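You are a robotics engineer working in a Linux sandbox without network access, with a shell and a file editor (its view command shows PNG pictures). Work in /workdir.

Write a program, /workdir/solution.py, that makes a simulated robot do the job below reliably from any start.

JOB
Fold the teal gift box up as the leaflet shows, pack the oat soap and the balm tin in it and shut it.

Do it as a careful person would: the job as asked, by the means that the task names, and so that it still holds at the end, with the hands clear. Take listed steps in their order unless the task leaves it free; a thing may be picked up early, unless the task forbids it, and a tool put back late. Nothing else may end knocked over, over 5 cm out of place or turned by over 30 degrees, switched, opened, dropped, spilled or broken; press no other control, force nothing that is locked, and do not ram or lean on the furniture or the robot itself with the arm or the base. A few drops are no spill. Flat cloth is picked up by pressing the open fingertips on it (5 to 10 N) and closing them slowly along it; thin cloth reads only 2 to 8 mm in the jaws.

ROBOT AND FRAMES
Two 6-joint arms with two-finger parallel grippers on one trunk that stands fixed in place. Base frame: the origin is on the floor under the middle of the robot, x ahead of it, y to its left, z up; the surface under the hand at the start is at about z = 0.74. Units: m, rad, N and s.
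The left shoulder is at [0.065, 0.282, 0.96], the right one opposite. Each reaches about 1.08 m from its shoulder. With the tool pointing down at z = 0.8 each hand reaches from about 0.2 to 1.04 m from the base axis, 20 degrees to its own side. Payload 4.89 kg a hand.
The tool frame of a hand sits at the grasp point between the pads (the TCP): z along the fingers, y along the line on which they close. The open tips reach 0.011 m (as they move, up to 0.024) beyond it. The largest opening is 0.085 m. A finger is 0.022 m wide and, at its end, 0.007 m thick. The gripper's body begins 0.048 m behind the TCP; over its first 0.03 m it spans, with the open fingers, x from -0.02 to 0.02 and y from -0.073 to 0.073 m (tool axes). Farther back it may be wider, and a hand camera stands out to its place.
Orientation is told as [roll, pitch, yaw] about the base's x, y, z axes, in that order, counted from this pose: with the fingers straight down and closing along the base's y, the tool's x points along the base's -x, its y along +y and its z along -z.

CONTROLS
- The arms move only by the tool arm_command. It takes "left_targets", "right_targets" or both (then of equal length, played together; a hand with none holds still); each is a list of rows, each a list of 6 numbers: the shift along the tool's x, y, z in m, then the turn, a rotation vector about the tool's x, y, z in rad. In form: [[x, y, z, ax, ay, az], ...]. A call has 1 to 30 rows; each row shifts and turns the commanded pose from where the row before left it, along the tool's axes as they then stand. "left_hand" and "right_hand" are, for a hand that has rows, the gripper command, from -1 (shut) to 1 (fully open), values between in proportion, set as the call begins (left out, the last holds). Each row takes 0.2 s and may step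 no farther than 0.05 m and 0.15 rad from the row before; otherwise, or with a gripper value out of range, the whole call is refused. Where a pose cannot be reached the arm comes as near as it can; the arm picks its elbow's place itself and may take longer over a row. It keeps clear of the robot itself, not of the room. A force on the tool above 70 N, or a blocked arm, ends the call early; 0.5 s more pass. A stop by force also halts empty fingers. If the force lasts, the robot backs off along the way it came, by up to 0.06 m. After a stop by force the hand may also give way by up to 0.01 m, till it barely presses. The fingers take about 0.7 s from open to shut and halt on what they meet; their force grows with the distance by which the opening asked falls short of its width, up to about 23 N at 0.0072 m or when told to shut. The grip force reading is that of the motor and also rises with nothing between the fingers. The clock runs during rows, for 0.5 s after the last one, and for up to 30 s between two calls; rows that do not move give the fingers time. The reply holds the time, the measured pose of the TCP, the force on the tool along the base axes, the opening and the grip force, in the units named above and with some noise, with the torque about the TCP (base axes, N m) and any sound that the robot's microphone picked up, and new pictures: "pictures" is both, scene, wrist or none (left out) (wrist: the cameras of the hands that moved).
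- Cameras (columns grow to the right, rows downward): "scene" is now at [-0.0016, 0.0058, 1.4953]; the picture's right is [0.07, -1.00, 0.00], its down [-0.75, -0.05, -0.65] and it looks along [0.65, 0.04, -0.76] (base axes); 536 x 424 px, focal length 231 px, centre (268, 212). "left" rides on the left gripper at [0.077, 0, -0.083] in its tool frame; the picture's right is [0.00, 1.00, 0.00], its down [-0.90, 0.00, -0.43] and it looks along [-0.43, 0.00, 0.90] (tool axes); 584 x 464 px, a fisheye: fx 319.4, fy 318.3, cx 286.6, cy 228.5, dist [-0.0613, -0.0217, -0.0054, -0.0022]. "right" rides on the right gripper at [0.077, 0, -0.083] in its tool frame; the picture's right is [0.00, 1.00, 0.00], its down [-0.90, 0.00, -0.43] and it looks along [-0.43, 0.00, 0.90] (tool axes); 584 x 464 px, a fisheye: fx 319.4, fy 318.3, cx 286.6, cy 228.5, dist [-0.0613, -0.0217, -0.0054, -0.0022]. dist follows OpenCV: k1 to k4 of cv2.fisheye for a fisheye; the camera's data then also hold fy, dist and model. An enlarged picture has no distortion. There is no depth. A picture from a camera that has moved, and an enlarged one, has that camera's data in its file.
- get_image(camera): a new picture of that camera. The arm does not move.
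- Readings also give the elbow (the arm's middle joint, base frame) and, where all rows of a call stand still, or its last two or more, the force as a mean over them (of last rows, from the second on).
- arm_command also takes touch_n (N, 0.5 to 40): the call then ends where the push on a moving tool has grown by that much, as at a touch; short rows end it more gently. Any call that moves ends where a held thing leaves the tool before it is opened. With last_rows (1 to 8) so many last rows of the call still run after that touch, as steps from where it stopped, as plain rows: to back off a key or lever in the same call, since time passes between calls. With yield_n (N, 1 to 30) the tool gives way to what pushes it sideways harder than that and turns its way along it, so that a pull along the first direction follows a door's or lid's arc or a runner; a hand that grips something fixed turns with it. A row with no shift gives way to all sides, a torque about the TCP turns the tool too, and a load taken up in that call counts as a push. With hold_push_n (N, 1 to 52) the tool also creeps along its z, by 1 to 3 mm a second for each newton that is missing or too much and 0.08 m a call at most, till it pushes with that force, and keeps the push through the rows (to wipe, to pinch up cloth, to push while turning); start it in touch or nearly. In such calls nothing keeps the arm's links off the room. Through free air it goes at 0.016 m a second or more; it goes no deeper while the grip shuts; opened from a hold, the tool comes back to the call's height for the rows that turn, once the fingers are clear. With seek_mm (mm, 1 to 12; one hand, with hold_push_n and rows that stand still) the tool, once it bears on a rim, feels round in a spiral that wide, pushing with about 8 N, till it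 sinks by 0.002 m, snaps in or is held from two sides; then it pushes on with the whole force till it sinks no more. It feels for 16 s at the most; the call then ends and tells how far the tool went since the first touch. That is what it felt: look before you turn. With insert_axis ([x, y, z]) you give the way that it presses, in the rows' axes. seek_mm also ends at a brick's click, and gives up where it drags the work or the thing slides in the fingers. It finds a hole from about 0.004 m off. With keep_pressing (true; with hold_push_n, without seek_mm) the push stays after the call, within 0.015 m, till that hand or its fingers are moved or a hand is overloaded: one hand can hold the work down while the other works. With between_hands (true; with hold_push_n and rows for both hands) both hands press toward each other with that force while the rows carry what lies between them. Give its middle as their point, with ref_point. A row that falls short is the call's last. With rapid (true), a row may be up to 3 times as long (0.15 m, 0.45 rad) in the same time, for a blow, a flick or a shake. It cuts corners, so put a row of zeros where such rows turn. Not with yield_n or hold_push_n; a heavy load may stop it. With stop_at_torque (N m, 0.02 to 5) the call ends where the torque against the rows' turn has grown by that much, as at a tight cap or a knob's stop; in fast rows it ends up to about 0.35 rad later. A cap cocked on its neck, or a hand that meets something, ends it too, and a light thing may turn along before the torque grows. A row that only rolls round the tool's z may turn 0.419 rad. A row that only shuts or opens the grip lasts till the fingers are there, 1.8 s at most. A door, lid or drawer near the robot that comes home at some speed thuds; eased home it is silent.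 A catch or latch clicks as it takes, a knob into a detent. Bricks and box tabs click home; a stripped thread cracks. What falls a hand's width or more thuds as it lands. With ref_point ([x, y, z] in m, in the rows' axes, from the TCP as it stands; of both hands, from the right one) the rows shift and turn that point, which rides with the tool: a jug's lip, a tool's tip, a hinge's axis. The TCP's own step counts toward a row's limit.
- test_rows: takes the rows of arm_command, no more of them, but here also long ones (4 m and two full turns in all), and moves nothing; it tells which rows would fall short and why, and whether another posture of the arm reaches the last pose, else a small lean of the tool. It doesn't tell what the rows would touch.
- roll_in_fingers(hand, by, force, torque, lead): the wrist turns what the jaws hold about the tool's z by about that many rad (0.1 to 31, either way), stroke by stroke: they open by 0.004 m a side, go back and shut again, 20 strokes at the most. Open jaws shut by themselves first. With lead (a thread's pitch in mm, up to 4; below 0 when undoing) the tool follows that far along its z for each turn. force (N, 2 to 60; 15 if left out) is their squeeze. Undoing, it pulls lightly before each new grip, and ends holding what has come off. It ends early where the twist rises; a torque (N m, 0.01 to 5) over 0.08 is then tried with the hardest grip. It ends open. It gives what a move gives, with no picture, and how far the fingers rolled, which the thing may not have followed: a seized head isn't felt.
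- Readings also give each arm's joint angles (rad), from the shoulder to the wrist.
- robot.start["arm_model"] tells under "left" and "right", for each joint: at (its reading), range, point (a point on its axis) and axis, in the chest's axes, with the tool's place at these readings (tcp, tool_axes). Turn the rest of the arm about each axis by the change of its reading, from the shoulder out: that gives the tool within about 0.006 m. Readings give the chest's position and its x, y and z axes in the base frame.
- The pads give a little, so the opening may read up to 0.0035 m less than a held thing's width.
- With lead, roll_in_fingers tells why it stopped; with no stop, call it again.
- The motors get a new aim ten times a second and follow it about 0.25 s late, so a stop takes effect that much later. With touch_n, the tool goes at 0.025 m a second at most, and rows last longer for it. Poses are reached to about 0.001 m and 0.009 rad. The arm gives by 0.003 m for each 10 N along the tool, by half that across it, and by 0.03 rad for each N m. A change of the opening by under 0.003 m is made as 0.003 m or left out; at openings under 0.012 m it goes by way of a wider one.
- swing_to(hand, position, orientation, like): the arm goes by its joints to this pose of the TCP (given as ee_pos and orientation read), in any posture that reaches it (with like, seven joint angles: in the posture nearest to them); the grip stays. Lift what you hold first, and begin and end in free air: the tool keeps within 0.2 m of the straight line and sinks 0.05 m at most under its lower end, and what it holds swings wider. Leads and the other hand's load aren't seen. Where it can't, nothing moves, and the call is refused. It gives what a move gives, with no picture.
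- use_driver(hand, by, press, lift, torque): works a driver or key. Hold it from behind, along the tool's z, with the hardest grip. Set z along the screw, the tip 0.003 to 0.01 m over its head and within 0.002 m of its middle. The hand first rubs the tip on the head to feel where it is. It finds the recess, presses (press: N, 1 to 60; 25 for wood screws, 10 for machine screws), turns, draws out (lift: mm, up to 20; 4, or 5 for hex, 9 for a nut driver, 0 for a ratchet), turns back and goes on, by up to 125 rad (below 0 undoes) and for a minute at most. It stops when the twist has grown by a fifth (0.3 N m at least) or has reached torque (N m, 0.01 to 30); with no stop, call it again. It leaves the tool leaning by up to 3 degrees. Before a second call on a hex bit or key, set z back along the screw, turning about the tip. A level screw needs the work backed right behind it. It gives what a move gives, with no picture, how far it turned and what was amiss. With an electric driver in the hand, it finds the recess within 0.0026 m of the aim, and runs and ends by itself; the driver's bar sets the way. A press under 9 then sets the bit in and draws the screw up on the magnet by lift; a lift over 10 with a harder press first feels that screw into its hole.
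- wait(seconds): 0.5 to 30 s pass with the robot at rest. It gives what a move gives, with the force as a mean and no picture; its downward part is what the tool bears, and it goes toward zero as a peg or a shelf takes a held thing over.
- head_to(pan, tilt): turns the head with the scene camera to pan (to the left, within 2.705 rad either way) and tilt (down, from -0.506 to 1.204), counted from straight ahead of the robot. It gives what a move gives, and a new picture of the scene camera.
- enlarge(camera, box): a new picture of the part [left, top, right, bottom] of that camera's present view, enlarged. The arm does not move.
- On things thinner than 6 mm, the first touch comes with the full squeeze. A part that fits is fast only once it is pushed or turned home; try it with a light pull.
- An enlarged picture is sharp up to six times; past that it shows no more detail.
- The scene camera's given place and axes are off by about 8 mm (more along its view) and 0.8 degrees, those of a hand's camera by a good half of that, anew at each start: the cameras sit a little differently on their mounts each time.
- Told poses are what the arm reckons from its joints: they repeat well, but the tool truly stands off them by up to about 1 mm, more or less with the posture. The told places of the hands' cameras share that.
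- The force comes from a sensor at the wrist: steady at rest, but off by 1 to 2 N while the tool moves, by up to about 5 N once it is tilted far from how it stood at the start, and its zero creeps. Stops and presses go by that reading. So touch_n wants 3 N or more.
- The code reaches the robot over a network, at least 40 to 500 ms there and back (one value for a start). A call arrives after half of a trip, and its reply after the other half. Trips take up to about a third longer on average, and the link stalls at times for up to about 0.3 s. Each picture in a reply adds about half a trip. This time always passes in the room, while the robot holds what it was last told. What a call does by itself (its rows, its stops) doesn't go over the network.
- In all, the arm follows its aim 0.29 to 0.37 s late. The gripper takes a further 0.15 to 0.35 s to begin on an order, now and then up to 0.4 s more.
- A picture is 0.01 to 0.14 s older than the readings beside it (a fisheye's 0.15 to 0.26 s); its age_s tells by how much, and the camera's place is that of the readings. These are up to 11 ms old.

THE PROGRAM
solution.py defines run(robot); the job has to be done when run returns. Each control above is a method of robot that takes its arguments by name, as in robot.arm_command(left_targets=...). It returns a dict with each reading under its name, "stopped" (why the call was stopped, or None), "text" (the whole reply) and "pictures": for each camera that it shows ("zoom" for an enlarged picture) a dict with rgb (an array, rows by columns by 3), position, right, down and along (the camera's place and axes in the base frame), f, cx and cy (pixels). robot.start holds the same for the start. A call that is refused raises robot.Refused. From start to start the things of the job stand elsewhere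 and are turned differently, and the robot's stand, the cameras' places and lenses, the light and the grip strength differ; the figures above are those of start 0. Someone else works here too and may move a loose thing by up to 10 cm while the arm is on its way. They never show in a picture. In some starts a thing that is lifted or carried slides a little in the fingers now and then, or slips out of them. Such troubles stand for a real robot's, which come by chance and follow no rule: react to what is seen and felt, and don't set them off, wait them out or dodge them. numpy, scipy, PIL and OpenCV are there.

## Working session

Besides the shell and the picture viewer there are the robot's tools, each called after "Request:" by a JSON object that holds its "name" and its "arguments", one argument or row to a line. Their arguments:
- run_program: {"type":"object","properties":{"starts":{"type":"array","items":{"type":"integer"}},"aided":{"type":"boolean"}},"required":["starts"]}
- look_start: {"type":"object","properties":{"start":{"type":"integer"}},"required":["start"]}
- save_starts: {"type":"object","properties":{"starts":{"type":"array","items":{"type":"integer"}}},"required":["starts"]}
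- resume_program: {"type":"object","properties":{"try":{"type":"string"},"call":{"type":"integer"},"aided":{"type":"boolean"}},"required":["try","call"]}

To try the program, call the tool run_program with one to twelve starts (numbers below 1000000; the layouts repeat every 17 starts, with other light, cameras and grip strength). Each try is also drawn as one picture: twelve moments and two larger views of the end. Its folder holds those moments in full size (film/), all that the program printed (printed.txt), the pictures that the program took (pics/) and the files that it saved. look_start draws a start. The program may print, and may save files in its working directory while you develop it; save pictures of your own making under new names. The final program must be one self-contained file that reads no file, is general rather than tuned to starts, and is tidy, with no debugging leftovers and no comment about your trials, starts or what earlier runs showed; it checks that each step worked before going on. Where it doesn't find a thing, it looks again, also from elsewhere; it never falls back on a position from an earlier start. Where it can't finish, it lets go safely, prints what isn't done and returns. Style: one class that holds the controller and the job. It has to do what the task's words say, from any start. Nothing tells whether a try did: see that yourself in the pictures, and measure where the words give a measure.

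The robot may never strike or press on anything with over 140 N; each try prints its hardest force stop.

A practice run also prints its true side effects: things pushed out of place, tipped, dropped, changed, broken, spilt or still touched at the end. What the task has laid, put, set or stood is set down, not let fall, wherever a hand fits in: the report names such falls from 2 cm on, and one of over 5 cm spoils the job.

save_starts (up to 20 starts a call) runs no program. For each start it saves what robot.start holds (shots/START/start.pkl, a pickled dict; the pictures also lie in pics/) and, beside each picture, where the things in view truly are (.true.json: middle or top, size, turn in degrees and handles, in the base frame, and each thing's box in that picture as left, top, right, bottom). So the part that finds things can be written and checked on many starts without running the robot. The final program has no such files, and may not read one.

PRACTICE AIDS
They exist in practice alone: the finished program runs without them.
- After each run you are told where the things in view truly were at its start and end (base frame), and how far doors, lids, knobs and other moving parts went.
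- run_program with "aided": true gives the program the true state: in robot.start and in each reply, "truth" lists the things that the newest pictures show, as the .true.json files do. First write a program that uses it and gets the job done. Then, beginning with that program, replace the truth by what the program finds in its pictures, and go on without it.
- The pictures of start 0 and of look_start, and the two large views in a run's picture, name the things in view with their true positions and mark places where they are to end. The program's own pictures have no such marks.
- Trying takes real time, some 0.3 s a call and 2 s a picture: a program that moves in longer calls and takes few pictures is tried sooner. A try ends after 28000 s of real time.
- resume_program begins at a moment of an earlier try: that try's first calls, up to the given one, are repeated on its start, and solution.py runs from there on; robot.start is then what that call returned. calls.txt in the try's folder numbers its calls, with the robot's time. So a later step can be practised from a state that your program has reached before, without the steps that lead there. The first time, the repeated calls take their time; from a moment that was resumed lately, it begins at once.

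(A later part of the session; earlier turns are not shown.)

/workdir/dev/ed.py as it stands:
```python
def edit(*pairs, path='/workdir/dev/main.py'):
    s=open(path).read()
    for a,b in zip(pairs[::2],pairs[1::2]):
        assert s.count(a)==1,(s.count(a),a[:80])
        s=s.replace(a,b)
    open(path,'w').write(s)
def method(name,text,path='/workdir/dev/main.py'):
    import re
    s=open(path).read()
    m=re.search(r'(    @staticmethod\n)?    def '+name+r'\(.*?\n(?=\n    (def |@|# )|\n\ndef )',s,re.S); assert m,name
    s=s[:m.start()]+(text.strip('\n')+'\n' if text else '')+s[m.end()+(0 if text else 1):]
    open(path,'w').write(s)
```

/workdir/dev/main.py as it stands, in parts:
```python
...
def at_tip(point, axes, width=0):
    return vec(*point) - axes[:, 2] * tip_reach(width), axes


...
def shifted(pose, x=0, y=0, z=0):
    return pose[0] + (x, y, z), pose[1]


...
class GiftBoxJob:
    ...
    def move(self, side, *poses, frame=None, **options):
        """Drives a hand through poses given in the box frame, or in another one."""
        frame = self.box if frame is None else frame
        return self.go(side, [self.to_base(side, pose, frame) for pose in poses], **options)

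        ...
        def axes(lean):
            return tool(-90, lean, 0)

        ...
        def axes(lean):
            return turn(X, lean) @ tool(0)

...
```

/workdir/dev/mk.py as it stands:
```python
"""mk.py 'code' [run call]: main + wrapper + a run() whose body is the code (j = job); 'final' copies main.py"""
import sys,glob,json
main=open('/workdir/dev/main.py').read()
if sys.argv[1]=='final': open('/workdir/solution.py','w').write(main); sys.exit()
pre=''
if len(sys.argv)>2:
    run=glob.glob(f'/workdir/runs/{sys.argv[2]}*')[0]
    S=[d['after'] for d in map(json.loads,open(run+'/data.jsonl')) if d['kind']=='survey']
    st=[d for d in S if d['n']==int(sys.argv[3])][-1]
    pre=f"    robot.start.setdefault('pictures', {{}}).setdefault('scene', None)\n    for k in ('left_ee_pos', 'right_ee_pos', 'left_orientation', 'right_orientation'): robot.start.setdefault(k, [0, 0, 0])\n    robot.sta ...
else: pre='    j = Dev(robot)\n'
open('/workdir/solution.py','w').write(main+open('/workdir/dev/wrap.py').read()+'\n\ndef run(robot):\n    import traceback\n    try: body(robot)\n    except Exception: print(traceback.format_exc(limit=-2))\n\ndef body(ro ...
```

```bash
cd /workdir/dev; sed -n 1003,1011p main.py
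```

```text
        self.move(side, astride(-5, 10, 7))
        self.grip(side, 30)
        above = at_tip((90, -3, 82), axes(0))
        self.move(side, shifted(self.here(side), z=80))
        self.approach(side, *[above] * 3, width=0)
        self.move(side, shifted(above, z=-28), step=4)  # a firm press seats the wall's top flat
        self.park(side, above, shifted(above, x=100, z=60))
        self.free_front_wall(-side)
        self.folds.update({f'{hand} {name}': 90 for name in SIDE_WALL})
```

```bash
cd /workdir/dev; python3 - <<'E'
import ed
ed.edit("above = at_tip((90, -3, 82), axes(0))","above = at_tip((89, -3, 82), axes(0))",
"self.move(side, shifted(above, z=-28), step=4)","self.move(side, above, shifted(above, z=-28), step=4)")
E
python3 mk.py final; cmp main.py ../solution.py && echo same; python3 -m py_compile ../solution.py && echo ok; sed -n 1,420p main.py
```

```text
same
ok
"""Folds the teal gift box, packs the oat soap and the balm tin in it and shuts it.

Lengths are in mm and angles in degrees. A place is (x, y, yaw) on the table, in the base frame.
The box frame has X to the right, Y toward the lid and Z up from the table; the table frame
has its origin on the near edge. Hand poses are written for the right hand and mirrored for the left.
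"""
import re
from contextlib import suppress
from itertools import product

import cv2
import numpy as np
from scipy.optimize import least_squares
from scipy.spatial.transform import Rotation

X, Y, Z = np.eye(3)
RIGHT, LEFT = 1, -1
HAND = {RIGHT: 'right', LEFT: 'left'}
DOWN = np.diag([-1.0, 1.0, -1.0])
CARD = 3.0
BALANCE = np.array([0.0, 53.0, 0.0])  # the flat blank's centre, in the box frame
BLANK_RADIUS = 245
PRESS_SPOTS = [(side * x, y, 0) for side in HAND for x, y in ((50, -25), (125, 0), (185, 0), (45, 160), (30, 240))]
WORK_PLACE = np.array([0.0, 75.0, 0.0])  # of the box while it is folded, in the table frame
ARM_BASE, ARM_REACH = (60, -420), 880
EAR_FOLDED = 68
SIDE_WALL = 'outer wall', 'wall top', 'inner wall'
SOAP, TIN = 'oat soap', 'balm tin'
ITEM_WIDTH = {SOAP: 46, TIN: 48}
ITEM_HEIGHT = 19
SOAP_LENGTH, LABEL_LENGTH = 74, 33


class Trouble(Exception):
    """A move went wrong; the step may be tried again."""


class Unfinished(Exception):
    """The job cannot go on."""


def vec(*values):
    return np.array(values, float)


def cos_sin(angle):
    return np.cos(np.radians(angle)), np.sin(np.radians(angle))


def turn(axis, angle):
    return Rotation.from_rotvec(np.radians(angle) * axis).as_matrix()


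def wrap(angle, period=360):
    return (angle + period / 2) % period - period / 2


def within(place, inner):
    """The place that `inner` names in the frame of `place`."""
    return place + turn(Z, place[2]) @ inner


def relative(place, other):
    """`other` as seen from the frame of `place`."""
    x, y, yaw = turn(Z, -place[2]) @ (other - place)
    return vec(x, y, wrap(yaw))


def gap_to_path(point, corners):
    gaps = []
    for a, b in zip(corners, corners[1:]):
        share = np.clip((point - a) @ (b - a) / ((b - a) @ (b - a) + 1e-9), 0, 1)
        gaps.append(np.linalg.norm(point - a - share * (b - a)))
    return min(gaps)


# The blank

def box_panels():
    """name: (parent, a point on its crease, the crease's axis, its outline), all in the flat blank."""
    def whole(half):
        return half + [(-x, y) for x, y in half[::-1]]

    panels = {
        'base': (None, (0, 0), X, whole([(93, -54), (93, 54)])),
        'front wall': ('base', (0, -54), -X, whole([(90, -116.7), (90, -54)])),
        'back wall': ('base', (0, 54), X, whole([(90, 54), (90, 117)])),
        'lid': ('back wall', (0, 117), X, whole([(82, 117), (82, 221.5)])),
        'flap': ('lid', (0, 221.5), X, whole([(77.6, 221.5), (77.6, 260), (71, 275), (60, 279)])),
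    }
    ear = [(90, 57), (135, 57), (139.3, 61), (139.3, 99.5), (114.5, 113.2), (90, 114.5)]
    wing = [(82, 120), (97, 123.5), (112, 133), (127, 150), (136, 169), (136, 197), (82, 216)]
    for side, hand in HAND.items():
        for name, parent, outline in (
                ('front ear', 'front wall', [(x, -y) for x, y in ear[::-1]]),
                ('back ear', 'back wall', ear),
                ('outer wall', 'base', [(93.3, -55.3), (156.3, -55.3), (156.3, 55.3), (93.3, 55.3)]),
                ('wall top', f'{hand} outer wall', [(156.3, -51.2), (163, -51.2), (163, 51.2), (156.3, 51.2)]),
                ('inner wall', f'{hand} wall top', [(163, -51), (224, -48.2), (224, 48.2), (163, 51)]),
                ('wing', 'lid', wing)):
            corners = [(side * x, y) for x, y in outline[::side]]
            panels[f'{hand} {name}'] = (parent, (side * outline[0][0], 0), -side * Y, corners)
    return panels


PANELS = box_panels()


def panel_borders():
    """For each panel the lines (nx, ny, d) of its borders: a point is inside where all nx x + ny y < d."""
    lines = np.zeros((len(PANELS), 8, 3))
    lines[..., 2] = 1
    for index, (*_, outline) in enumerate(PANELS.values()):
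        corners = np.array(outline, float)
        sides = np.roll(corners, -1, 0) - corners
        normals = sides[:, ::-1] * (1, -1) / np.linalg.norm(sides, axis=1, keepdims=True)
        lines[index, :len(corners)] = np.c_[normals, (normals * corners).sum(1)]
    return lines


BORDERS = panel_borders()


def outline_samples():
    """Points along all borders: their panel, place, outward normal, and crease (-1 on a cut edge)."""
    samples = []
    for index, (name, (*_, outline)) in enumerate(PANELS.items()):
        corners = np.array(outline, float)
        for a, b, line in zip(corners, np.roll(corners, -1, 0), BORDERS[index]):
            count = int(np.linalg.norm(b - a) / 4)
            for share in (np.arange(count) + .5) / max(count, 1):
                point = a + share * (b - a)
                beyond = (BORDERS[..., :2] @ (point + line[:2]) < BORDERS[..., 2]).all(1)
                crease = max(index, beyond.argmax()) if beyond.any() else -1
                if crease == index and name in ('front wall', 'back wall'):
                    point = point - line[:2] * CARD / 2  # these walls stand on the base's edge
                samples.append((index, (*point, 0), (*line[:2], 0), crease))
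    return [np.array(column) for column in zip(*samples)]


SAMPLE_PANEL, SAMPLE_POINT, SAMPLE_OUT, SAMPLE_CREASE = outline_samples()


def panel_frames(folds):
    """Rotations and shifts that take each panel from the flat blank to the box frame."""
    frames = {None: (np.eye(3), Z * CARD / 2)}
    for name, (parent, point, axis, _) in PANELS.items():
        rotation, shift = frames[parent]
        if folds[name]:
            fold, pivot = turn(axis, folds[name]), vec(*point, 0)
            rotation, shift = rotation @ fold, shift + rotation @ (pivot - fold @ pivot)
        frames[name] = rotation, shift
    return [np.array(column) for column in zip(*(frames[name] for name in PANELS))]


# Hand poses: each is (place of the TCP, tool axes)

def tool(camera, lean=0, toward=0):
    """Fingers down with the camera at this bearing, then the wrist leant toward another bearing."""
    c, s = cos_sin(toward)
    return turn(vec(-s, c, 0), lean) @ turn(Z, camera - 180) @ DOWN


def tip_reach(width):
    """How far the fingertips stand beyond the TCP at this opening."""
    return np.sqrt(57 ** 2 - (width / 2 - 5.5) ** 2) - 32.7


def at_tip(point, axes, width=0):
    return vec(*point) - axes[:, 2] * tip_reach(width), axes


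def at_pad(point, axes, width, out, depth=0):
    """The pad of the finger that lies toward `out` is at the point, `depth` behind its tip."""
    finger = np.sign(axes[:, 1] @ out)
    return vec(*point) - axes @ vec(0, finger * width / 2, tip_reach(width) - depth), axes


def touching(point, axes, normal, lowest=None):
    """The shut fingertips rest with their foremost corner on a face; `lowest` is their least height."""
    corners = np.array([(a * x, b * y, z) for x, y, z in ((11, 7, 0), (7.5, 13, -7))
                        for a in (1, -1) for b in (1, -1)]) @ axes.T
    heights = corners @ normal
    weights = np.exp((heights.min() - heights) / 1.5)
    contact = weights @ corners / weights.sum()
    tip = vec(*point) - contact + normal * (contact @ normal - heights.min())
    if lowest is not None:
        tip[2] = lowest - corners[:, 2].min()
    return at_tip(tip, axes)


def shifted(pose, x=0, y=0, z=0):
    return pose[0] + (x, y, z), pose[1]


def drawn_back(pose, distance):
    return pose[0] - pose[1][:, 2] * distance, pose[1]


def mirrored(pose):
    return pose[0] * (-1, 1, 1), np.diag([-1.0, 1, 1]) @ pose[1] @ np.diag([1.0, -1, 1])


def stations_along(poses, step, spin):
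    """The poses, with as many between them as keep each step and turn within the limits."""
    stations = poses[:1]
    for (point, axes), (goal, goal_axes) in zip(poses, poses[1:]):
        twist = Rotation.from_matrix(axes.T @ goal_axes).as_rotvec()
        count = int(max(np.linalg.norm(goal - point) / step, np.degrees(np.linalg.norm(twist)) / spin) - 1e-6) + 1
        stations += [(point + (goal - point) * share, axes @ Rotation.from_rotvec(twist * share).as_matrix())
                     for share in np.arange(1, count + 1) / count]
    return stations


def rows_along(stations):
    return [np.r_[axes.T @ (goal - point) / 1000, Rotation.from_matrix(axes.T @ goal_axes).as_rotvec()].tolist()
            for (point, axes), (goal, goal_axes) in zip(stations, stations[1:])]


def on_wall(x, y, out, radius, angle):
    """A point on the outer face of a wall that is creased at (x, y) and lay flat toward `out`."""
    c, s = cos_sin(angle)
    return vec(x, y, CARD / 2) + radius * (c * out + s * Z) + CARD / 2 * (s * out - c * Z)


def flap_crease(x, lid):
    c, s = cos_sin(lid)
    return vec(x, 54 - 104.5 * s, 64.5 + 104.5 * c)


class GiftBoxJob:
    def __init__(self, robot):
        self.robot = robot
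        self.reading = robot.start
        self.aim = {side: self.measured(side) for side in HAND}
        self.scene = robot.start['pictures']['scene']
        self.camera_error = {name: np.zeros(6) for name in ('scene', 'left', 'right')}
        self.clicks = 0
        self.lid_home = False
        self.height = 740.0
        self.table = vec(450, 0, -90)
        self.box = None
        self.folds = dict.fromkeys(PANELS, 0.0)
        self.items = {}
        self.parked = set()
        self.pinching = None
        self.carrying = None

    # Moving

    def call(self, control, **arguments):
        reply = getattr(self.robot, control)(**arguments)
        if 'left_ee_pos' in reply:
            self.reading = reply
        self.clicks += str(reply.get('heard', '')).count('click')
        return reply

    def wait(self, seconds):
        self.call('wait', seconds=seconds)

    def measured(self, side):
        axes = Rotation.from_euler('xyz', self.reading[f'{HAND[side]}_orientation']).as_matrix() @ DOWN
        return vec(*self.reading[f'{HAND[side]}_ee_pos']) * 1000, axes

    def opening(self, side):
        return self.reading[f'{HAND[side]}_grip_width'] * 1000

    def to_base(self, side, pose, frame):
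        point, axes = pose if side == RIGHT else mirrored(pose)
        yaw = turn(Z, frame[2])
        return vec(*frame[:2], self.height) + yaw @ point, yaw @ axes

    def to_frame(self, side, pose, frame):
        yaw = turn(Z, -frame[2])
        pose = yaw @ (pose[0] - vec(*frame[:2], self.height)), yaw @ pose[1]
        return pose if side == RIGHT else mirrored(pose)

    def drive(self, paths, width=None, step=40, spin=7.5, **options):
        """Drives hands through base-frame poses, listed by side; returns whether a touch ended the move."""
        self.aim.update({side: self.measured(side) for side in self.parked})
        self.parked -= set(paths)
        ahead = {side: stations_along([self.aim[side], *poses], step, spin)[1:] for side, poses in paths.items()}
        while count := min(max(map(len, ahead.values())), 30):
            for side, stations in ahead.items():
                stretch = ([self.aim[side]] + stations + paths[side][-1:] * count)[:count + 1]
                self.aim[side] = stretch[-1]
                options[f'{HAND[side]}_targets'] = rows_along(stretch)
                if width is not None:
                    options[f'{HAND[side]}_hand'] = width / 42.5 - 1
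            stopped = self.call('arm_command', **options)['stopped']
            if stopped or any(np.linalg.norm(self.measured(side)[0] - self.aim[side][0]) > 16 for side in paths):
                self.aim.update({side: self.measured(side) for side in paths})
                # Card that slides off a finger is reported like a lost load; with nothing held, the move goes on.
                slid_off = re.search(r'row (\d+).*left the tool', stopped or '')
                if slid_off and not set(paths) & {self.carrying, self.pinching}:
                    rest = {side: stations[int(slid_off[1]) - 1:] or paths[side][-1:] for side, stations in ahead.items()}
                    return self.drive(rest, width, step, spin, **options)
                if stopped and not slid_off and 'touch_n' in options:
                    return True
                raise Trouble(f'a hand fell short: {stopped or "out of reach"}')
            ahead = {side: stations[count:] for side, stations in ahead.items()}
        return False

    def go(self, side, poses, **options):
        return self.drive({side: poses}, **options)

    def move(self, side, *poses, frame=None, **options):
        """Drives a hand through poses given in the box frame, or in another one."""
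        frame = self.box if frame is None else frame
        return self.go(side, [self.to_base(side, pose, frame) for pose in poses], **options)

    def settle(self, *sides):
        """Lets hands come to rest in free air and reckons their further moves from where they then are."""
        self.wait(.5)
        self.aim.update({side: self.measured(side) for side in sides})

    def approach(self, side, *poses, **options):
        self.move(side, *poses, **options)
        self.settle(side)

    def here(self, side):
        return self.to_frame(side, self.aim[side], self.box)

    def grip(self, side, width):
        self.go(side, [self.aim[side]] * 4, width=width)

    def rest(self, side):
        """A hand's pose beside the work, out of the scene camera's way."""
        return self.to_base(side, (vec(310, 30, 200), tool(-60)), self.table)

    def park(self, side, *by_way_of):
        if side not in self.parked:
            self.go(side, [self.to_base(side, pose, self.box) for pose in by_way_of] + [self.rest(side)])
            self.parked.add(side)

    def set_down(self, side):
        """Lowers what is carried till it rests; from high over the box it goes to the table beside it."""
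        (x, y, level), axes = self.here(side)
        if level > 55:
            self.move(side, *((vec(*point), axes) for point in ((x, y, 120), (230, -30, 120), (230, -30, 50))))
        self.go(side, [shifted(self.aim[side], z=self.height + 18 - self.aim[side][0][2])], touch_n=4)

    def withdraw(self):
        """Sets down what is carried, lets go, and takes both hands clear."""
        for side in sorted(set(HAND) - self.parked, key=lambda side: side == self.pinching):
            if side == self.carrying and any(self.holds(side, item) for item in ITEM_WIDTH):
                self.set_down(side)
            if side in (self.carrying, self.pinching):
                self.carrying = self.pinching = None
            self.go(side, [self.measured(side)] * 4, width=min(self.opening(side) + 12, 85))
            clear = drawn_back(self.aim[side], 70)
            with suppress(Trouble):
                self.go(side, [clear, shifted(clear, z=max(0, self.height + 200 - clear[0][2]))], step=20)
            self.park(side)

    # Seeing

    def picture(self, camera, reply):
        shot = dict(reply['pictures'].get('zoom') or reply['pictures'][camera], camera=camera)
        shot['eye'] = vec(*shot['position']) * 1000
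        shot['axes'] = np.array([shot['right'], shot['down'], shot['along']], float).T
        red, green, blue = cv2.split(cv2.GaussianBlur(shot['rgb'].astype(np.float32), (0, 0), .7))
        total = red + green + blue + 30
        teal = (np.minimum(green, blue) - red) / total
        warmth = (red - blue) / total
        dark = total < .3 * np.percentile(total, 75)
        shot['edges'] = cv2.merge([teal, red, np.log(green + 6)])
        shot['box'] = (teal > .12).astype(np.float32) - (warmth > .07)
        shot[TIN] = np.maximum((np.minimum(red, blue) - green + (blue - green) / 4) / total, 0)
        other = dark | (teal > .02) | (cv2.dilate(shot[TIN], np.ones((5, 5))) > .05)
        shot[SOAP] = np.where(other, 0, warmth - np.median(warmth[warmth > .05])).astype(np.float32)
        return shot

    def hand_view(self, side):
        self.settle(side)
        return self.picture(HAND[side], self.call('get_image', camera=HAND[side]))

    def scene_view(self, points):
        """An enlarged scene picture that just holds the given points."""
        lens = dict(self.scene, camera='scene', eye=vec(*self.scene['position']) * 1000,
                    axes=np.array([self.scene[axis] for axis in ('right', 'down', 'along')], float).T)
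        pixels = self.project(lens, points)
        size = vec(*self.scene['rgb'].shape[1::-1])
        half = size * min(max(np.ptp(pixels, axis=0) / size), .98) / 2
        centre = np.clip((pixels.min(0) + pixels.max(0)) / 2, half, size - half)
        window = np.r_[centre - half, centre + half].round().astype(int).tolist()
        return self.picture('scene', self.call('enlarge', camera='scene', box=window))

    def project(self, shot, points):
        error = self.camera_error[shot['camera']]
        local = ((points - shot['eye']) @ shot['axes'] - error[:3]) @ turn(error[3:], 1)
        if shot.get('model') == 'fisheye':
            radius = np.hypot(local[..., 0], local[..., 1]) + 1e-9
            angle = np.arctan2(radius, local[..., 2])
            scale = angle * np.polyval([*shot['dist'][::-1], 1], np.minimum(angle, 1.2) ** 2) / radius
        else:
            scale = 1 / np.maximum(local[..., 2], 1)
        return local[..., :2] * scale[..., None] * (shot['f'], shot.get('fy', shot['f'])) + (shot['cx'], shot['cy'])

    def best_match(self, shot, layer, level, centre, reach, cell, yaws, draw):
        """Slides a drawn pattern over the picture, seen from above at a level; returns (score, place).

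        draw(place) lists (value, corners) of convex solids, the later ones drawn over the earlier.
        """
        def cells(corners):
            """Where the corners appear on the level plane, in cells from the centre."""
            rays = corners - shot['eye']
            seen = shot['eye'] + rays * (self.height + level - shot['eye'][2]) / np.minimum(rays[:, 2:], -1)
            return (seen[:, :2] - centre) / cell

        drawings = [[(value, cells(corners)) for value, corners in draw(vec(*centre, yaw))] for yaw in yaws]
        half = int(max(np.abs(corners).max() for drawing in drawings for _, corners in drawing)) + 7
        slack = int(reach / cell)
        offsets = np.arange(-half - slack, half + slack + 1) * cell
        xs, ys = np.meshgrid(centre[0] + offsets, centre[1] + offsets)
        grid = np.dstack([xs, ys, np.full(xs.shape, self.height + level)])
        view = cv2.remap(shot[layer], self.project(shot, grid).astype(np.float32), None, cv2.INTER_LINEAR)
        if layer != 'box':
            view *= (grid - self.placed(self.table, 0 * Z)) @ turn(Z, self.table[2]) @ Y > 0  # leaves out the floor
        best = -np.inf, None
```

Request:
{"name": "run_program", "arguments": {
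  "starts": [117,118,119,120,121,122,123,124,125,126,127,128],
  "aided": false
}}

```text
start 117: the program ran to its end; ended at 911 s after 422 calls; force stops 0; side effects: none; picture: runs/066_start117/film.png
truly, at the start (base frame, m): teal gift box middle [0.686, 0.082, 0.741], turned -103.0 degrees; oat soap middle [0.843, 0.288, 0.749], turned -70.0 degrees; teal gift box inside top [0.69, 0.081, 0.743], turned -103.0 degrees; balm tin middle [0.653, -0.281, 0.749], turned 107.0 degrees; teal gift box left inner wall middle [0.729, 0.271, 0.741], turned to 0.0 degrees (shut 90.0, open 0.0); teal gift box right inner wall middle [0.643, -0.107, 0.741], turned to 0.0 degrees (shut 90.0, open 0.0); teal gift box left wall top middle [0.721, 0.238, 0.741], turned to 0.0 degrees (shut 90.0, open 0.0); teal gift box right wall top middle [0.651, -0.074, 0.741], turned to 0.0 degrees (shut 90.0, open 0.0); teal gift box left front ear middle [0.629, 0.211, 0.741], turned to -0.0 degrees (shut 90.0, open 0.0); teal gift box right outer wall middle [0.658, -0.04, 0.741], turned to -0.0 degrees (shut 90.0, open 0.0); teal gift box left outer wall middle [0.714, 0.204, 0.741], turned to -0.0 degrees (shut 90.0, open 0.0); teal gift box right front ear middle [0.579, -0.01, 0.741], turned to -0.0 degrees (shut 90.0, open 0.0); teal gift box right back ear middle [0.743, -0.048, 0.741], turned to 0.0 degrees (shut 90.0, open 0.0); teal gift box left back ear middle [0.793, 0.174, 0.741], turned to 0.0 degrees (shut 90.0, open 0.0); teal gift box right lid wing middle [0.828, -0.058, 0.741], turned to 0.0 degrees (shut 90.0, open 0.0); teal gift box front wall middle [0.603, 0.101, 0.741], turned to 0.0 degrees (shut 90.0, open 0.0)
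truly, at the end (base frame, m): teal gift box middle [0.601, 0.006, 0.741], turned -86.0 degrees; oat soap middle [0.61, 0.048, 0.752], turned -2.0 degrees; teal gift box inside top [0.605, 0.006, 0.743], turned -86.0 degrees; teal gift box left wall top middle [0.595, 0.096, 0.804], turned to 93.2 degrees (shut 90.0, open 0.0); teal gift box right wall top middle [0.607, -0.084, 0.804], turned to 93.4 degrees (shut 90.0, open 0.0); teal gift box left outer wall middle [0.595, 0.099, 0.773], turned to 89.6 degrees (shut 90.0, open 0.0); teal gift box left lid wing middle [0.597, 0.088, 0.779], turned to 89.0 degrees (shut 90.0, open 0.0); teal gift box left inner wall middle [0.595, 0.092, 0.773], turned to 86.1 degrees (shut 90.0, open 0.0); teal gift box right outer wall middle [0.607, -0.088, 0.773], turned to 89.6 degrees (shut 90.0, open 0.0); teal gift box right inner wall middle [0.607, -0.08, 0.773], turned to 86.0 degrees (shut 90.0, open 0.0); teal gift box right lid wing middle [0.608, -0.076, 0.779], turned to 89.3 degrees (shut 90.0, open 0.0); teal gift box right back ear middle [0.636, -0.082, 0.771], turned to 89.5 degrees (shut 90.0, open 0.0); teal gift box lid middle [0.601, 0.006, 0.802], turned to 91.4 degrees (shut 90.0, open 0.0); teal gift box front wall middle [0.547, 0.002, 0.773], turned to 89.2 degrees (shut 90.0, open 0.0); teal gift box tuck flap middle [0.55, 0.002, 0.772], turned to 88.2 degrees (shut 90.0, open 0.0); teal gift box back wall middle [0.654, 0.009, 0.773], turned to 91.1 degrees (shut 90.0, open 0.0)
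truly, parts that move: teal gift box left inner wall turns from 90 (shut) to 0 (open) degrees: 0 at the start, 0 to 102.7 on the way, 86.1 at the end; teal gift box right inner wall turns from 90 (shut) to 0 (open) degrees: 0 at the start, 0 to 99.7 on the way, 86 at the end; teal gift box left wall top turns from 90 (shut) to 0 (open) degrees: 0 at the start, -0.1 to 98.5 on the way, 93.2 at the end; teal gift box right wall top turns from 90 (shut) to 0 (open) degrees: 0 at the start, 0 to 99.5 on the way, 93.4 at the end; teal gift box left front ear turns from 90 (shut) to 0 (open) degrees: -0 at the start, -21 to 148.1 on the way, 89.5 at the end; teal gift box right outer wall turns from 90 (shut) to 0 (open) degrees: -0 at the start, -0.3 to 90.4 on the way, 89.6 at the end; teal gift box left outer wall turns from 90 (shut) to 0 (open) degrees: -0 at the start, -0 to 90.4 on the way, 89.6 at the end; teal gift box right front ear turns from 90 (shut) to 0 (open) degrees: -0 at the start, -21 to 148.8 on the way, 89.5 at the end
Trying again: the oat soap has slid down in the fingers
The box is folded, packed and shut.

start 118: the program ran to its end; ended at 934 s after 406 calls; force stops 0; side effects: none; picture: runs/066_start118/film.png
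truly, at the start (base frame, m): teal gift box middle [0.628, -0.134, 0.741], turned -57.0 degrees; oat soap middle [0.576, 0.099, 0.749], turned -44.0 degrees; teal gift box inside top [0.632, -0.132, 0.743], turned -57.0 degrees; balm tin middle [0.637, -0.394, 0.749], turned 87.0 degrees; teal gift box left inner wall middle [0.523, 0.029, 0.741], turned to 0.0 degrees (shut 90.0, open 0.0); teal gift box left wall top middle [0.541, 0.0, 0.741], turned to 0.0 degrees (shut 90.0, open 0.0); teal gift box left back ear middle [0.637, 0.007, 0.741], turned to 0.0 degrees (shut 90.0, open 0.0); teal gift box left outer wall middle [0.56, -0.029, 0.741], turned to -0.0 degrees (shut 90.0, open 0.0); teal gift box left lid wing middle [0.713, 0.047, 0.741], turned to 0.0 degrees (shut 90.0, open 0.0); teal gift box left front ear middle [0.496, -0.084, 0.741], turned to -0.0 degrees (shut 90.0, open 0.0); teal gift box right front ear middle [0.62, -0.275, 0.741], turned to -0.0 degrees (shut 90.0, open 0.0); teal gift box right inner wall middle [0.734, -0.297, 0.741], turned to 0.0 degrees (shut 90.0, open 0.0); teal gift box back wall middle [0.7, -0.087, 0.741], turned to -0.0 degrees (shut 90.0, open 0.0); teal gift box right wall top middle [0.715, -0.268, 0.741], turned to 0.0 degrees (shut 90.0, open 0.0); teal gift box lid middle [0.77, -0.042, 0.741], turned to -0.0 degrees (shut 90.0, open 0.0); teal gift box right outer wall middle [0.696, -0.239, 0.741], turned to -0.0 degrees (shut 90.0, open 0.0)
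truly, at the end (base frame, m): teal gift box middle [0.511, 0.001, 0.741], turned -90.0 degrees; oat soap middle [0.519, 0.04, 0.752], turned -5.0 degrees; teal gift box left wall top middle [0.51, 0.091, 0.804], turned to 93.8 degrees (shut 90.0, open 0.0); teal gift box right wall top middle [0.511, -0.089, 0.804], turned to 92.5 degrees (shut 90.0, open 0.0); teal gift box left outer wall middle [0.51, 0.095, 0.773], turned to 89.6 degrees (shut 90.0, open 0.0); teal gift box right front ear middle [0.481, -0.089, 0.772], turned to 89.5 degrees (shut 90.0, open 0.0); teal gift box right outer wall middle [0.511, -0.092, 0.773], turned to 89.6 degrees (shut 90.0, open 0.0); teal gift box left inner wall middle [0.51, 0.088, 0.773], turned to 85.5 degrees (shut 90.0, open 0.0); teal gift box left lid wing middle [0.512, 0.083, 0.779], turned to 90.1 degrees (shut 90.0, open 0.0); teal gift box right lid wing middle [0.512, -0.081, 0.779], turned to 89.0 degrees (shut 90.0, open 0.0); teal gift box right inner wall middle [0.511, -0.085, 0.773], turned to 86.9 degrees (shut 90.0, open 0.0); teal gift box lid middle [0.511, 0.001, 0.802], turned to 91.1 degrees (shut 90.0, open 0.0); teal gift box front wall middle [0.456, 0.001, 0.773], turned to 89.2 degrees (shut 90.0, open 0.0); teal gift box tuck flap middle [0.459, 0.001, 0.772], turned to 88.5 degrees (shut 90.0, open 0.0); teal gift box back wall middle [0.564, 0.001, 0.773], turned to 91.2 degrees (shut 90.0, open 0.0)
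truly, parts that move: teal gift box left inner wall turns from 90 (shut) to 0 (open) degrees: 0 at the start, 0 to 99.8 on the way, 85.5 at the end; teal gift box left wall top turns from 90 (shut) to 0 (open) degrees: 0 at the start, -0.1 to 99.2 on the way, 93.8 at the end; teal gift box left back ear turns from 90 (shut) to 0 (open) degrees: 0 at the start, -25 to 147.1 on the way, 89.5 at the end; teal gift box left outer wall turns from 90 (shut) to 0 (open) degrees: -0 at the start, -0.3 to 90.4 on the way, 89.6 at the end; teal gift box left lid wing turns from 90 (shut) to 0 (open) degrees: 0 at the start, 0 to 153.9 on the way, 90.1 at the end; teal gift box left front ear turns from 90 (shut) to 0 (open) degrees: -0 at the start, -20 to 149.5 on the way, 89.5 at the end; teal gift box right front ear turns from 90 (shut) to 0 (open) degrees: -0 at the start, -20 to 146.1 on the way, 89.5 at the end; teal gift box right inner wall turns from 90 (shut) to 0 (open) degrees: 0 at the start, 0 to 99.6 on the way, 86.9 at the end
The box is folded, packed and shut.

start 119: the program ran to its end; ended at 965 s after 440 calls; force stops 0; side effects: none; picture: runs/066_start119/film.png
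truly, at the start (base frame, m): teal gift box middle [0.635, 0.048, 0.741], turned -76.0 degrees; oat soap middle [0.715, 0.309, 0.749], turned 82.0 degrees; teal gift box inside top [0.639, 0.049, 0.743], turned -76.0 degrees; balm tin middle [0.594, -0.226, 0.749], turned 32.0 degrees; teal gift box left inner wall middle [0.589, 0.236, 0.741], turned to 0.0 degrees (shut 90.0, open 0.0); teal gift box left wall top middle [0.597, 0.203, 0.741], turned to 0.0 degrees (shut 90.0, open 0.0); teal gift box left outer wall middle [0.606, 0.169, 0.741], turned to -0.0 degrees (shut 90.0, open 0.0); teal gift box left front ear middle [0.527, 0.138, 0.741], turned to -0.0 degrees (shut 90.0, open 0.0); teal gift box right front ear middle [0.581, -0.083, 0.741], turned to -0.0 degrees (shut 90.0, open 0.0); teal gift box left back ear middle [0.69, 0.178, 0.741], turned to 0.0 degrees (shut 90.0, open 0.0); teal gift box right wall top middle [0.673, -0.108, 0.741], turned to 0.0 degrees (shut 90.0, open 0.0); teal gift box right outer wall middle [0.665, -0.074, 0.741], turned to -0.0 degrees (shut 90.0, open 0.0); teal gift box right inner wall middle [0.682, -0.141, 0.741], turned to 0.0 degrees (shut 90.0, open 0.0); teal gift box front wall middle [0.553, 0.027, 0.741], turned to 0.0 degrees (shut 90.0, open 0.0); teal gift box left lid wing middle [0.775, 0.19, 0.741], turned to 0.0 degrees (shut 90.0, open 0.0); teal gift box right back ear middle [0.744, -0.043, 0.741], turned to 0.0 degrees (shut 90.0, open 0.0)
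truly, at the end (base frame, m): teal gift box middle [0.556, -0.002, 0.741], turned -89.0 degrees; oat soap middle [0.566, 0.04, 0.752], turned -4.0 degrees; teal gift box inside top [0.56, -0.002, 0.743], turned -89.0 degrees; balm tin middle [0.564, -0.028, 0.752], turned 12.0 degrees; teal gift box right wall top middle [0.558, -0.092, 0.804], turned to 92.0 degrees (shut 90.0, open 0.0); teal gift box left wall top middle [0.554, 0.088, 0.804], turned to 92.1 degrees (shut 90.0, open 0.0); teal gift box right front ear middle [0.527, -0.093, 0.772], turned to 89.5 degrees (shut 90.0, open 0.0); teal gift box right outer wall middle [0.558, -0.096, 0.773], turned to 89.6 degrees (shut 90.0, open 0.0); teal gift box left outer wall middle [0.554, 0.092, 0.773], turned to 89.6 degrees (shut 90.0, open 0.0); teal gift box right inner wall middle [0.557, -0.088, 0.773], turned to 87.3 degrees (shut 90.0, open 0.0); teal gift box right lid wing middle [0.559, -0.084, 0.779], turned to 89.3 degrees (shut 90.0, open 0.0); teal gift box left inner wall middle [0.555, 0.084, 0.773], turned to 87.3 degrees (shut 90.0, open 0.0); teal gift box left lid wing middle [0.556, 0.08, 0.779], turned to 89.0 degrees (shut 90.0, open 0.0); teal gift box right back ear middle [0.587, -0.092, 0.771], turned to 89.5 degrees (shut 90.0, open 0.0); teal gift box lid middle [0.556, -0.002, 0.802], turned to 91.3 degrees (shut 90.0, open 0.0); teal gift box front wall middle [0.502, -0.003, 0.773], turned to 89.2 degrees (shut 90.0, open 0.0)
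truly, parts that move: teal gift box left inner wall turns from 90 (shut) to 0 (open) degrees: 0 at the start, 0 to 100.9 on the way, 87.3 at the end; teal gift box left wall top turns from 90 (shut) to 0 (open) degrees: 0 at the start, -0.1 to 96.2 on the way, 92.1 at the end; teal gift box left outer wall turns from 90 (shut) to 0 (open) degrees: -0 at the start, -0.4 to 90.4 on the way, 89.6 at the end; teal gift box left front ear turns from 90 (shut) to 0 (open) degrees: -0 at the start, -23 to 144.5 on the way, 89.5 at the end; teal gift box right front ear turns from 90 (shut) to 0 (open) degrees: -0 at the start, -23 to 147.3 on the way, 89.5 at the end; teal gift box left back ear turns from 90 (shut) to 0 (open) degrees: 0 at the start, -21.2 to 143.5 on the way, 89.5 at the end; teal gift box right wall top turns from 90 (shut) to 0 (open) degrees: 0 at the start, -0.1 to 99.5 on the way, 92 at the end; teal gift box right outer wall turns from 90 (shut) to 0 (open) degrees: -0 at the start, -0 to 90.4 on the way, 89.6 at the end
Trying again: the oat soap has slid down in the fingers
Trying again: a hand fell short: stopped in row 5 (right hand): the held thing left the tool; the commanded pose is now the measured one
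The box is folded, packed and shut.

start 120: the program ran to its end; ended at 849 s after 406 calls; force stops 0; side effects: none; picture: runs/066_start120/film.png
truly, at the start (base frame, m): teal gift box middle [0.781, -0.038, 0.741], turned 97.0 degrees; oat soap middle [0.73, 0.273, 0.749], turned -83.0 degrees; teal gift box inside top [0.777, -0.039, 0.743], turned 97.0 degrees; balm tin middle [0.654, -0.319, 0.749], turned 116.0 degrees; teal gift box left inner wall middle [0.803, -0.231, 0.741], turned to 0.0 degrees (shut 90.0, open 0.0); teal gift box left wall top middle [0.799, -0.197, 0.741], turned to 0.0 degrees (shut 90.0, open 0.0); teal gift box left back ear middle [0.71, -0.161, 0.741], turned to 0.0 degrees (shut 90.0, open 0.0); teal gift box left outer wall middle [0.795, -0.162, 0.741], turned to -0.0 degrees (shut 90.0, open 0.0); teal gift box left lid wing middle [0.624, -0.162, 0.741], turned to 0.0 degrees (shut 90.0, open 0.0); teal gift box right inner wall middle [0.759, 0.155, 0.741], turned to 0.0 degrees (shut 90.0, open 0.0); teal gift box right lid wing middle [0.6, 0.047, 0.741], turned to 0.0 degrees (shut 90.0, open 0.0); teal gift box right back ear middle [0.684, 0.065, 0.741], turned to 0.0 degrees (shut 90.0, open 0.0); teal gift box right wall top middle [0.763, 0.121, 0.741], turned to 0.0 degrees (shut 90.0, open 0.0); teal gift box left front ear middle [0.877, -0.142, 0.741], turned to -0.0 degrees (shut 90.0, open 0.0); teal gift box right outer wall middle [0.767, 0.086, 0.741], turned to -0.0 degrees (shut 90.0, open 0.0); teal gift box back wall middle [0.696, -0.048, 0.741], turned to -0.0 degrees (shut 90.0, open 0.0)
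truly, at the end (base frame, m): teal gift box middle [0.654, 0.001, 0.741], turned -91.0 degrees; oat soap middle [0.663, 0.041, 0.752], turned -6.0 degrees; teal gift box left wall top middle [0.655, 0.091, 0.804], turned to 92.8 degrees (shut 90.0, open 0.0); teal gift box right wall top middle [0.652, -0.09, 0.804], turned to 92.6 degrees (shut 90.0, open 0.0); teal gift box left outer wall middle [0.655, 0.094, 0.773], turned to 89.6 degrees (shut 90.0, open 0.0); teal gift box right outer wall middle [0.652, -0.093, 0.773], turned to 89.6 degrees (shut 90.0, open 0.0); teal gift box left lid wing middle [0.656, 0.082, 0.78], turned to 90.3 degrees (shut 90.0, open 0.0); teal gift box left inner wall middle [0.655, 0.087, 0.773], turned to 86.6 degrees (shut 90.0, open 0.0); teal gift box right lid wing middle [0.653, -0.081, 0.78], turned to 90.0 degrees (shut 90.0, open 0.0); teal gift box right inner wall middle [0.652, -0.086, 0.773], turned to 86.7 degrees (shut 90.0, open 0.0); teal gift box lid middle [0.654, 0.001, 0.803], turned to 90.2 degrees (shut 90.0, open 0.0); teal gift box tuck flap middle [0.602, 0.001, 0.774], turned to 89.4 degrees (shut 90.0, open 0.0); teal gift box front wall middle [0.599, 0.001, 0.773], turned to 89.2 degrees (shut 90.0, open 0.0); teal gift box back wall middle [0.707, 0.0, 0.773], turned to 91.1 degrees (shut 90.0, open 0.0)
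truly, parts that move: teal gift box left inner wall turns from 90 (shut) to 0 (open) degrees: 0 at the start, 0 to 100 on the way, 86.6 at the end; teal gift box left wall top turns from 90 (shut) to 0 (open) degrees: 0 at the start, -0.1 to 98.1 on the way, 92.8 at the end; teal gift box left back ear turns from 90 (shut) to 0 (open) degrees: 0 at the start, -23.5 to 142.8 on the way, 89.5 at the end; teal gift box left outer wall turns from 90 (shut) to 0 (open) degrees: -0 at the start, -0 to 90.4 on the way, 89.6 at the end; teal gift box left lid wing turns from 90 (shut) to 0 (open) degrees: 0 at the start, 0 to 151.7 on the way, 90.3 at the end; teal gift box right inner wall turns from 90 (shut) to 0 (open) degrees: 0 at the start, 0 to 99.6 on the way, 86.7 at the end; teal gift box right lid wing turns from 90 (shut) to 0 (open) degrees: 0 at the start, 0 to 152.1 on the way, 90 at the end; teal gift box right back ear turns from 90 (shut) to 0 (open) degrees: 0 at the start, -23.5 to 142.9 on the way, 89.5 at the end
The box is folded, packed and shut.

start 121: the program ran to its end; ended at 852 s after 393 calls; force stops 0; side effects: none; picture: runs/066_start121/film.png
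truly, at the start (base frame, m): teal gift box middle [0.751, -0.061, 0.741], turned -58.0 degrees; oat soap middle [0.823, 0.315, 0.749], turned 169.0 degrees; teal gift box inside top [0.754, -0.059, 0.743], turned -58.0 degrees; balm tin middle [0.784, -0.42, 0.749], turned -17.0 degrees; teal gift box left inner wall middle [0.647, 0.102, 0.741], turned to 0.0 degrees (shut 90.0, open 0.0); teal gift box left wall top middle [0.665, 0.074, 0.741], turned to 0.0 degrees (shut 90.0, open 0.0); teal gift box left outer wall middle [0.684, 0.044, 0.741], turned to -0.0 degrees (shut 90.0, open 0.0); teal gift box left back ear middle [0.761, 0.08, 0.741], turned to 0.0 degrees (shut 90.0, open 0.0); teal gift box right front ear middle [0.741, -0.202, 0.741], turned to -0.0 degrees (shut 90.0, open 0.0); teal gift box left front ear middle [0.619, -0.011, 0.741], turned to -0.0 degrees (shut 90.0, open 0.0); teal gift box right inner wall middle [0.855, -0.225, 0.741], turned to 0.0 degrees (shut 90.0, open 0.0); teal gift box left lid wing middle [0.837, 0.118, 0.741], turned to 0.0 degrees (shut 90.0, open 0.0); teal gift box right wall top middle [0.837, -0.196, 0.741], turned to 0.0 degrees (shut 90.0, open 0.0); teal gift box right outer wall middle [0.818, -0.167, 0.741], turned to -0.0 degrees (shut 90.0, open 0.0); teal gift box front wall middle [0.679, -0.107, 0.741], turned to 0.0 degrees (shut 90.0, open 0.0); teal gift box back wall middle [0.823, -0.015, 0.741], turned to -0.0 degrees (shut 90.0, open 0.0)
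truly, at the end (base frame, m): teal gift box middle [0.653, -0.001, 0.741], turned -90.0 degrees; oat soap middle [0.661, 0.042, 0.752], turned 176.0 degrees; teal gift box inside top [0.657, -0.001, 0.743], turned -90.0 degrees; balm tin middle [0.657, -0.026, 0.752], turned -107.0 degrees; teal gift box left wall top middle [0.653, 0.089, 0.804], turned to 93.0 degrees (shut 90.0, open 0.0); teal gift box right wall top middle [0.653, -0.091, 0.804], turned to 93.1 degrees (shut 90.0, open 0.0); teal gift box left outer wall middle [0.653, 0.093, 0.773], turned to 89.6 degrees (shut 90.0, open 0.0); teal gift box right outer wall middle [0.653, -0.094, 0.773], turned to 89.6 degrees (shut 90.0, open 0.0); teal gift box right front ear middle [0.622, -0.091, 0.772], turned to 89.5 degrees (shut 90.0, open 0.0); teal gift box left lid wing middle [0.654, 0.081, 0.78], turned to 89.7 degrees (shut 90.0, open 0.0); teal gift box left inner wall middle [0.653, 0.086, 0.773], turned to 86.3 degrees (shut 90.0, open 0.0); teal gift box right inner wall middle [0.653, -0.087, 0.773], turned to 86.2 degrees (shut 90.0, open 0.0); teal gift box right lid wing middle [0.654, -0.083, 0.78], turned to 90.4 degrees (shut 90.0, open 0.0); teal gift box right back ear middle [0.683, -0.091, 0.771], turned to 89.5 degrees (shut 90.0, open 0.0); teal gift box lid middle [0.653, -0.001, 0.803], turned to 90.8 degrees (shut 90.0, open 0.0); teal gift box tuck flap middle [0.602, -0.001, 0.773], turned to 88.8 degrees (shut 90.0, open 0.0)
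truly, parts that move: teal gift box left inner wall turns from 90 (shut) to 0 (open) degrees: 0 at the start, 0 to 100.4 on the way, 86.3 at the end; teal gift box left wall top turns from 90 (shut) to 0 (open) degrees: 0 at the start, -0.1 to 98.5 on the way, 93 at the end; teal gift box left outer wall turns from 90 (shut) to 0 (open) degrees: -0 at the start, -0.4 to 90.5 on the way, 89.6 at the end; teal gift box left back ear turns from 90 (shut) to 0 (open) degrees: 0 at the start, -24.5 to 143.2 on the way, 89.5 at the end; teal gift box right front ear turns from 90 (shut) to 0 (open) degrees: -0 at the start, -21.7 to 147.3 on the way, 89.5 at the end; teal gift box left front ear turns from 90 (shut) to 0 (open) degrees: -0 at the start, -21.7 to 145 on the way, 89.5 at the end; teal gift box right inner wall turns from 90 (shut) to 0 (open) degrees: 0 at the start, 0 to 99.8 on the way, 86.2 at the end; teal gift box left lid wing turns from 90 (shut) to 0 (open) degrees: 0 at the start, 0 to 151.1 on the way, 89.7 at the end
The box is folded, packed and shut.

start 122: the program ran to its end; ended at 815 s after 388 calls; force stops 0; side effects: none; picture: runs/066_start122/film.png
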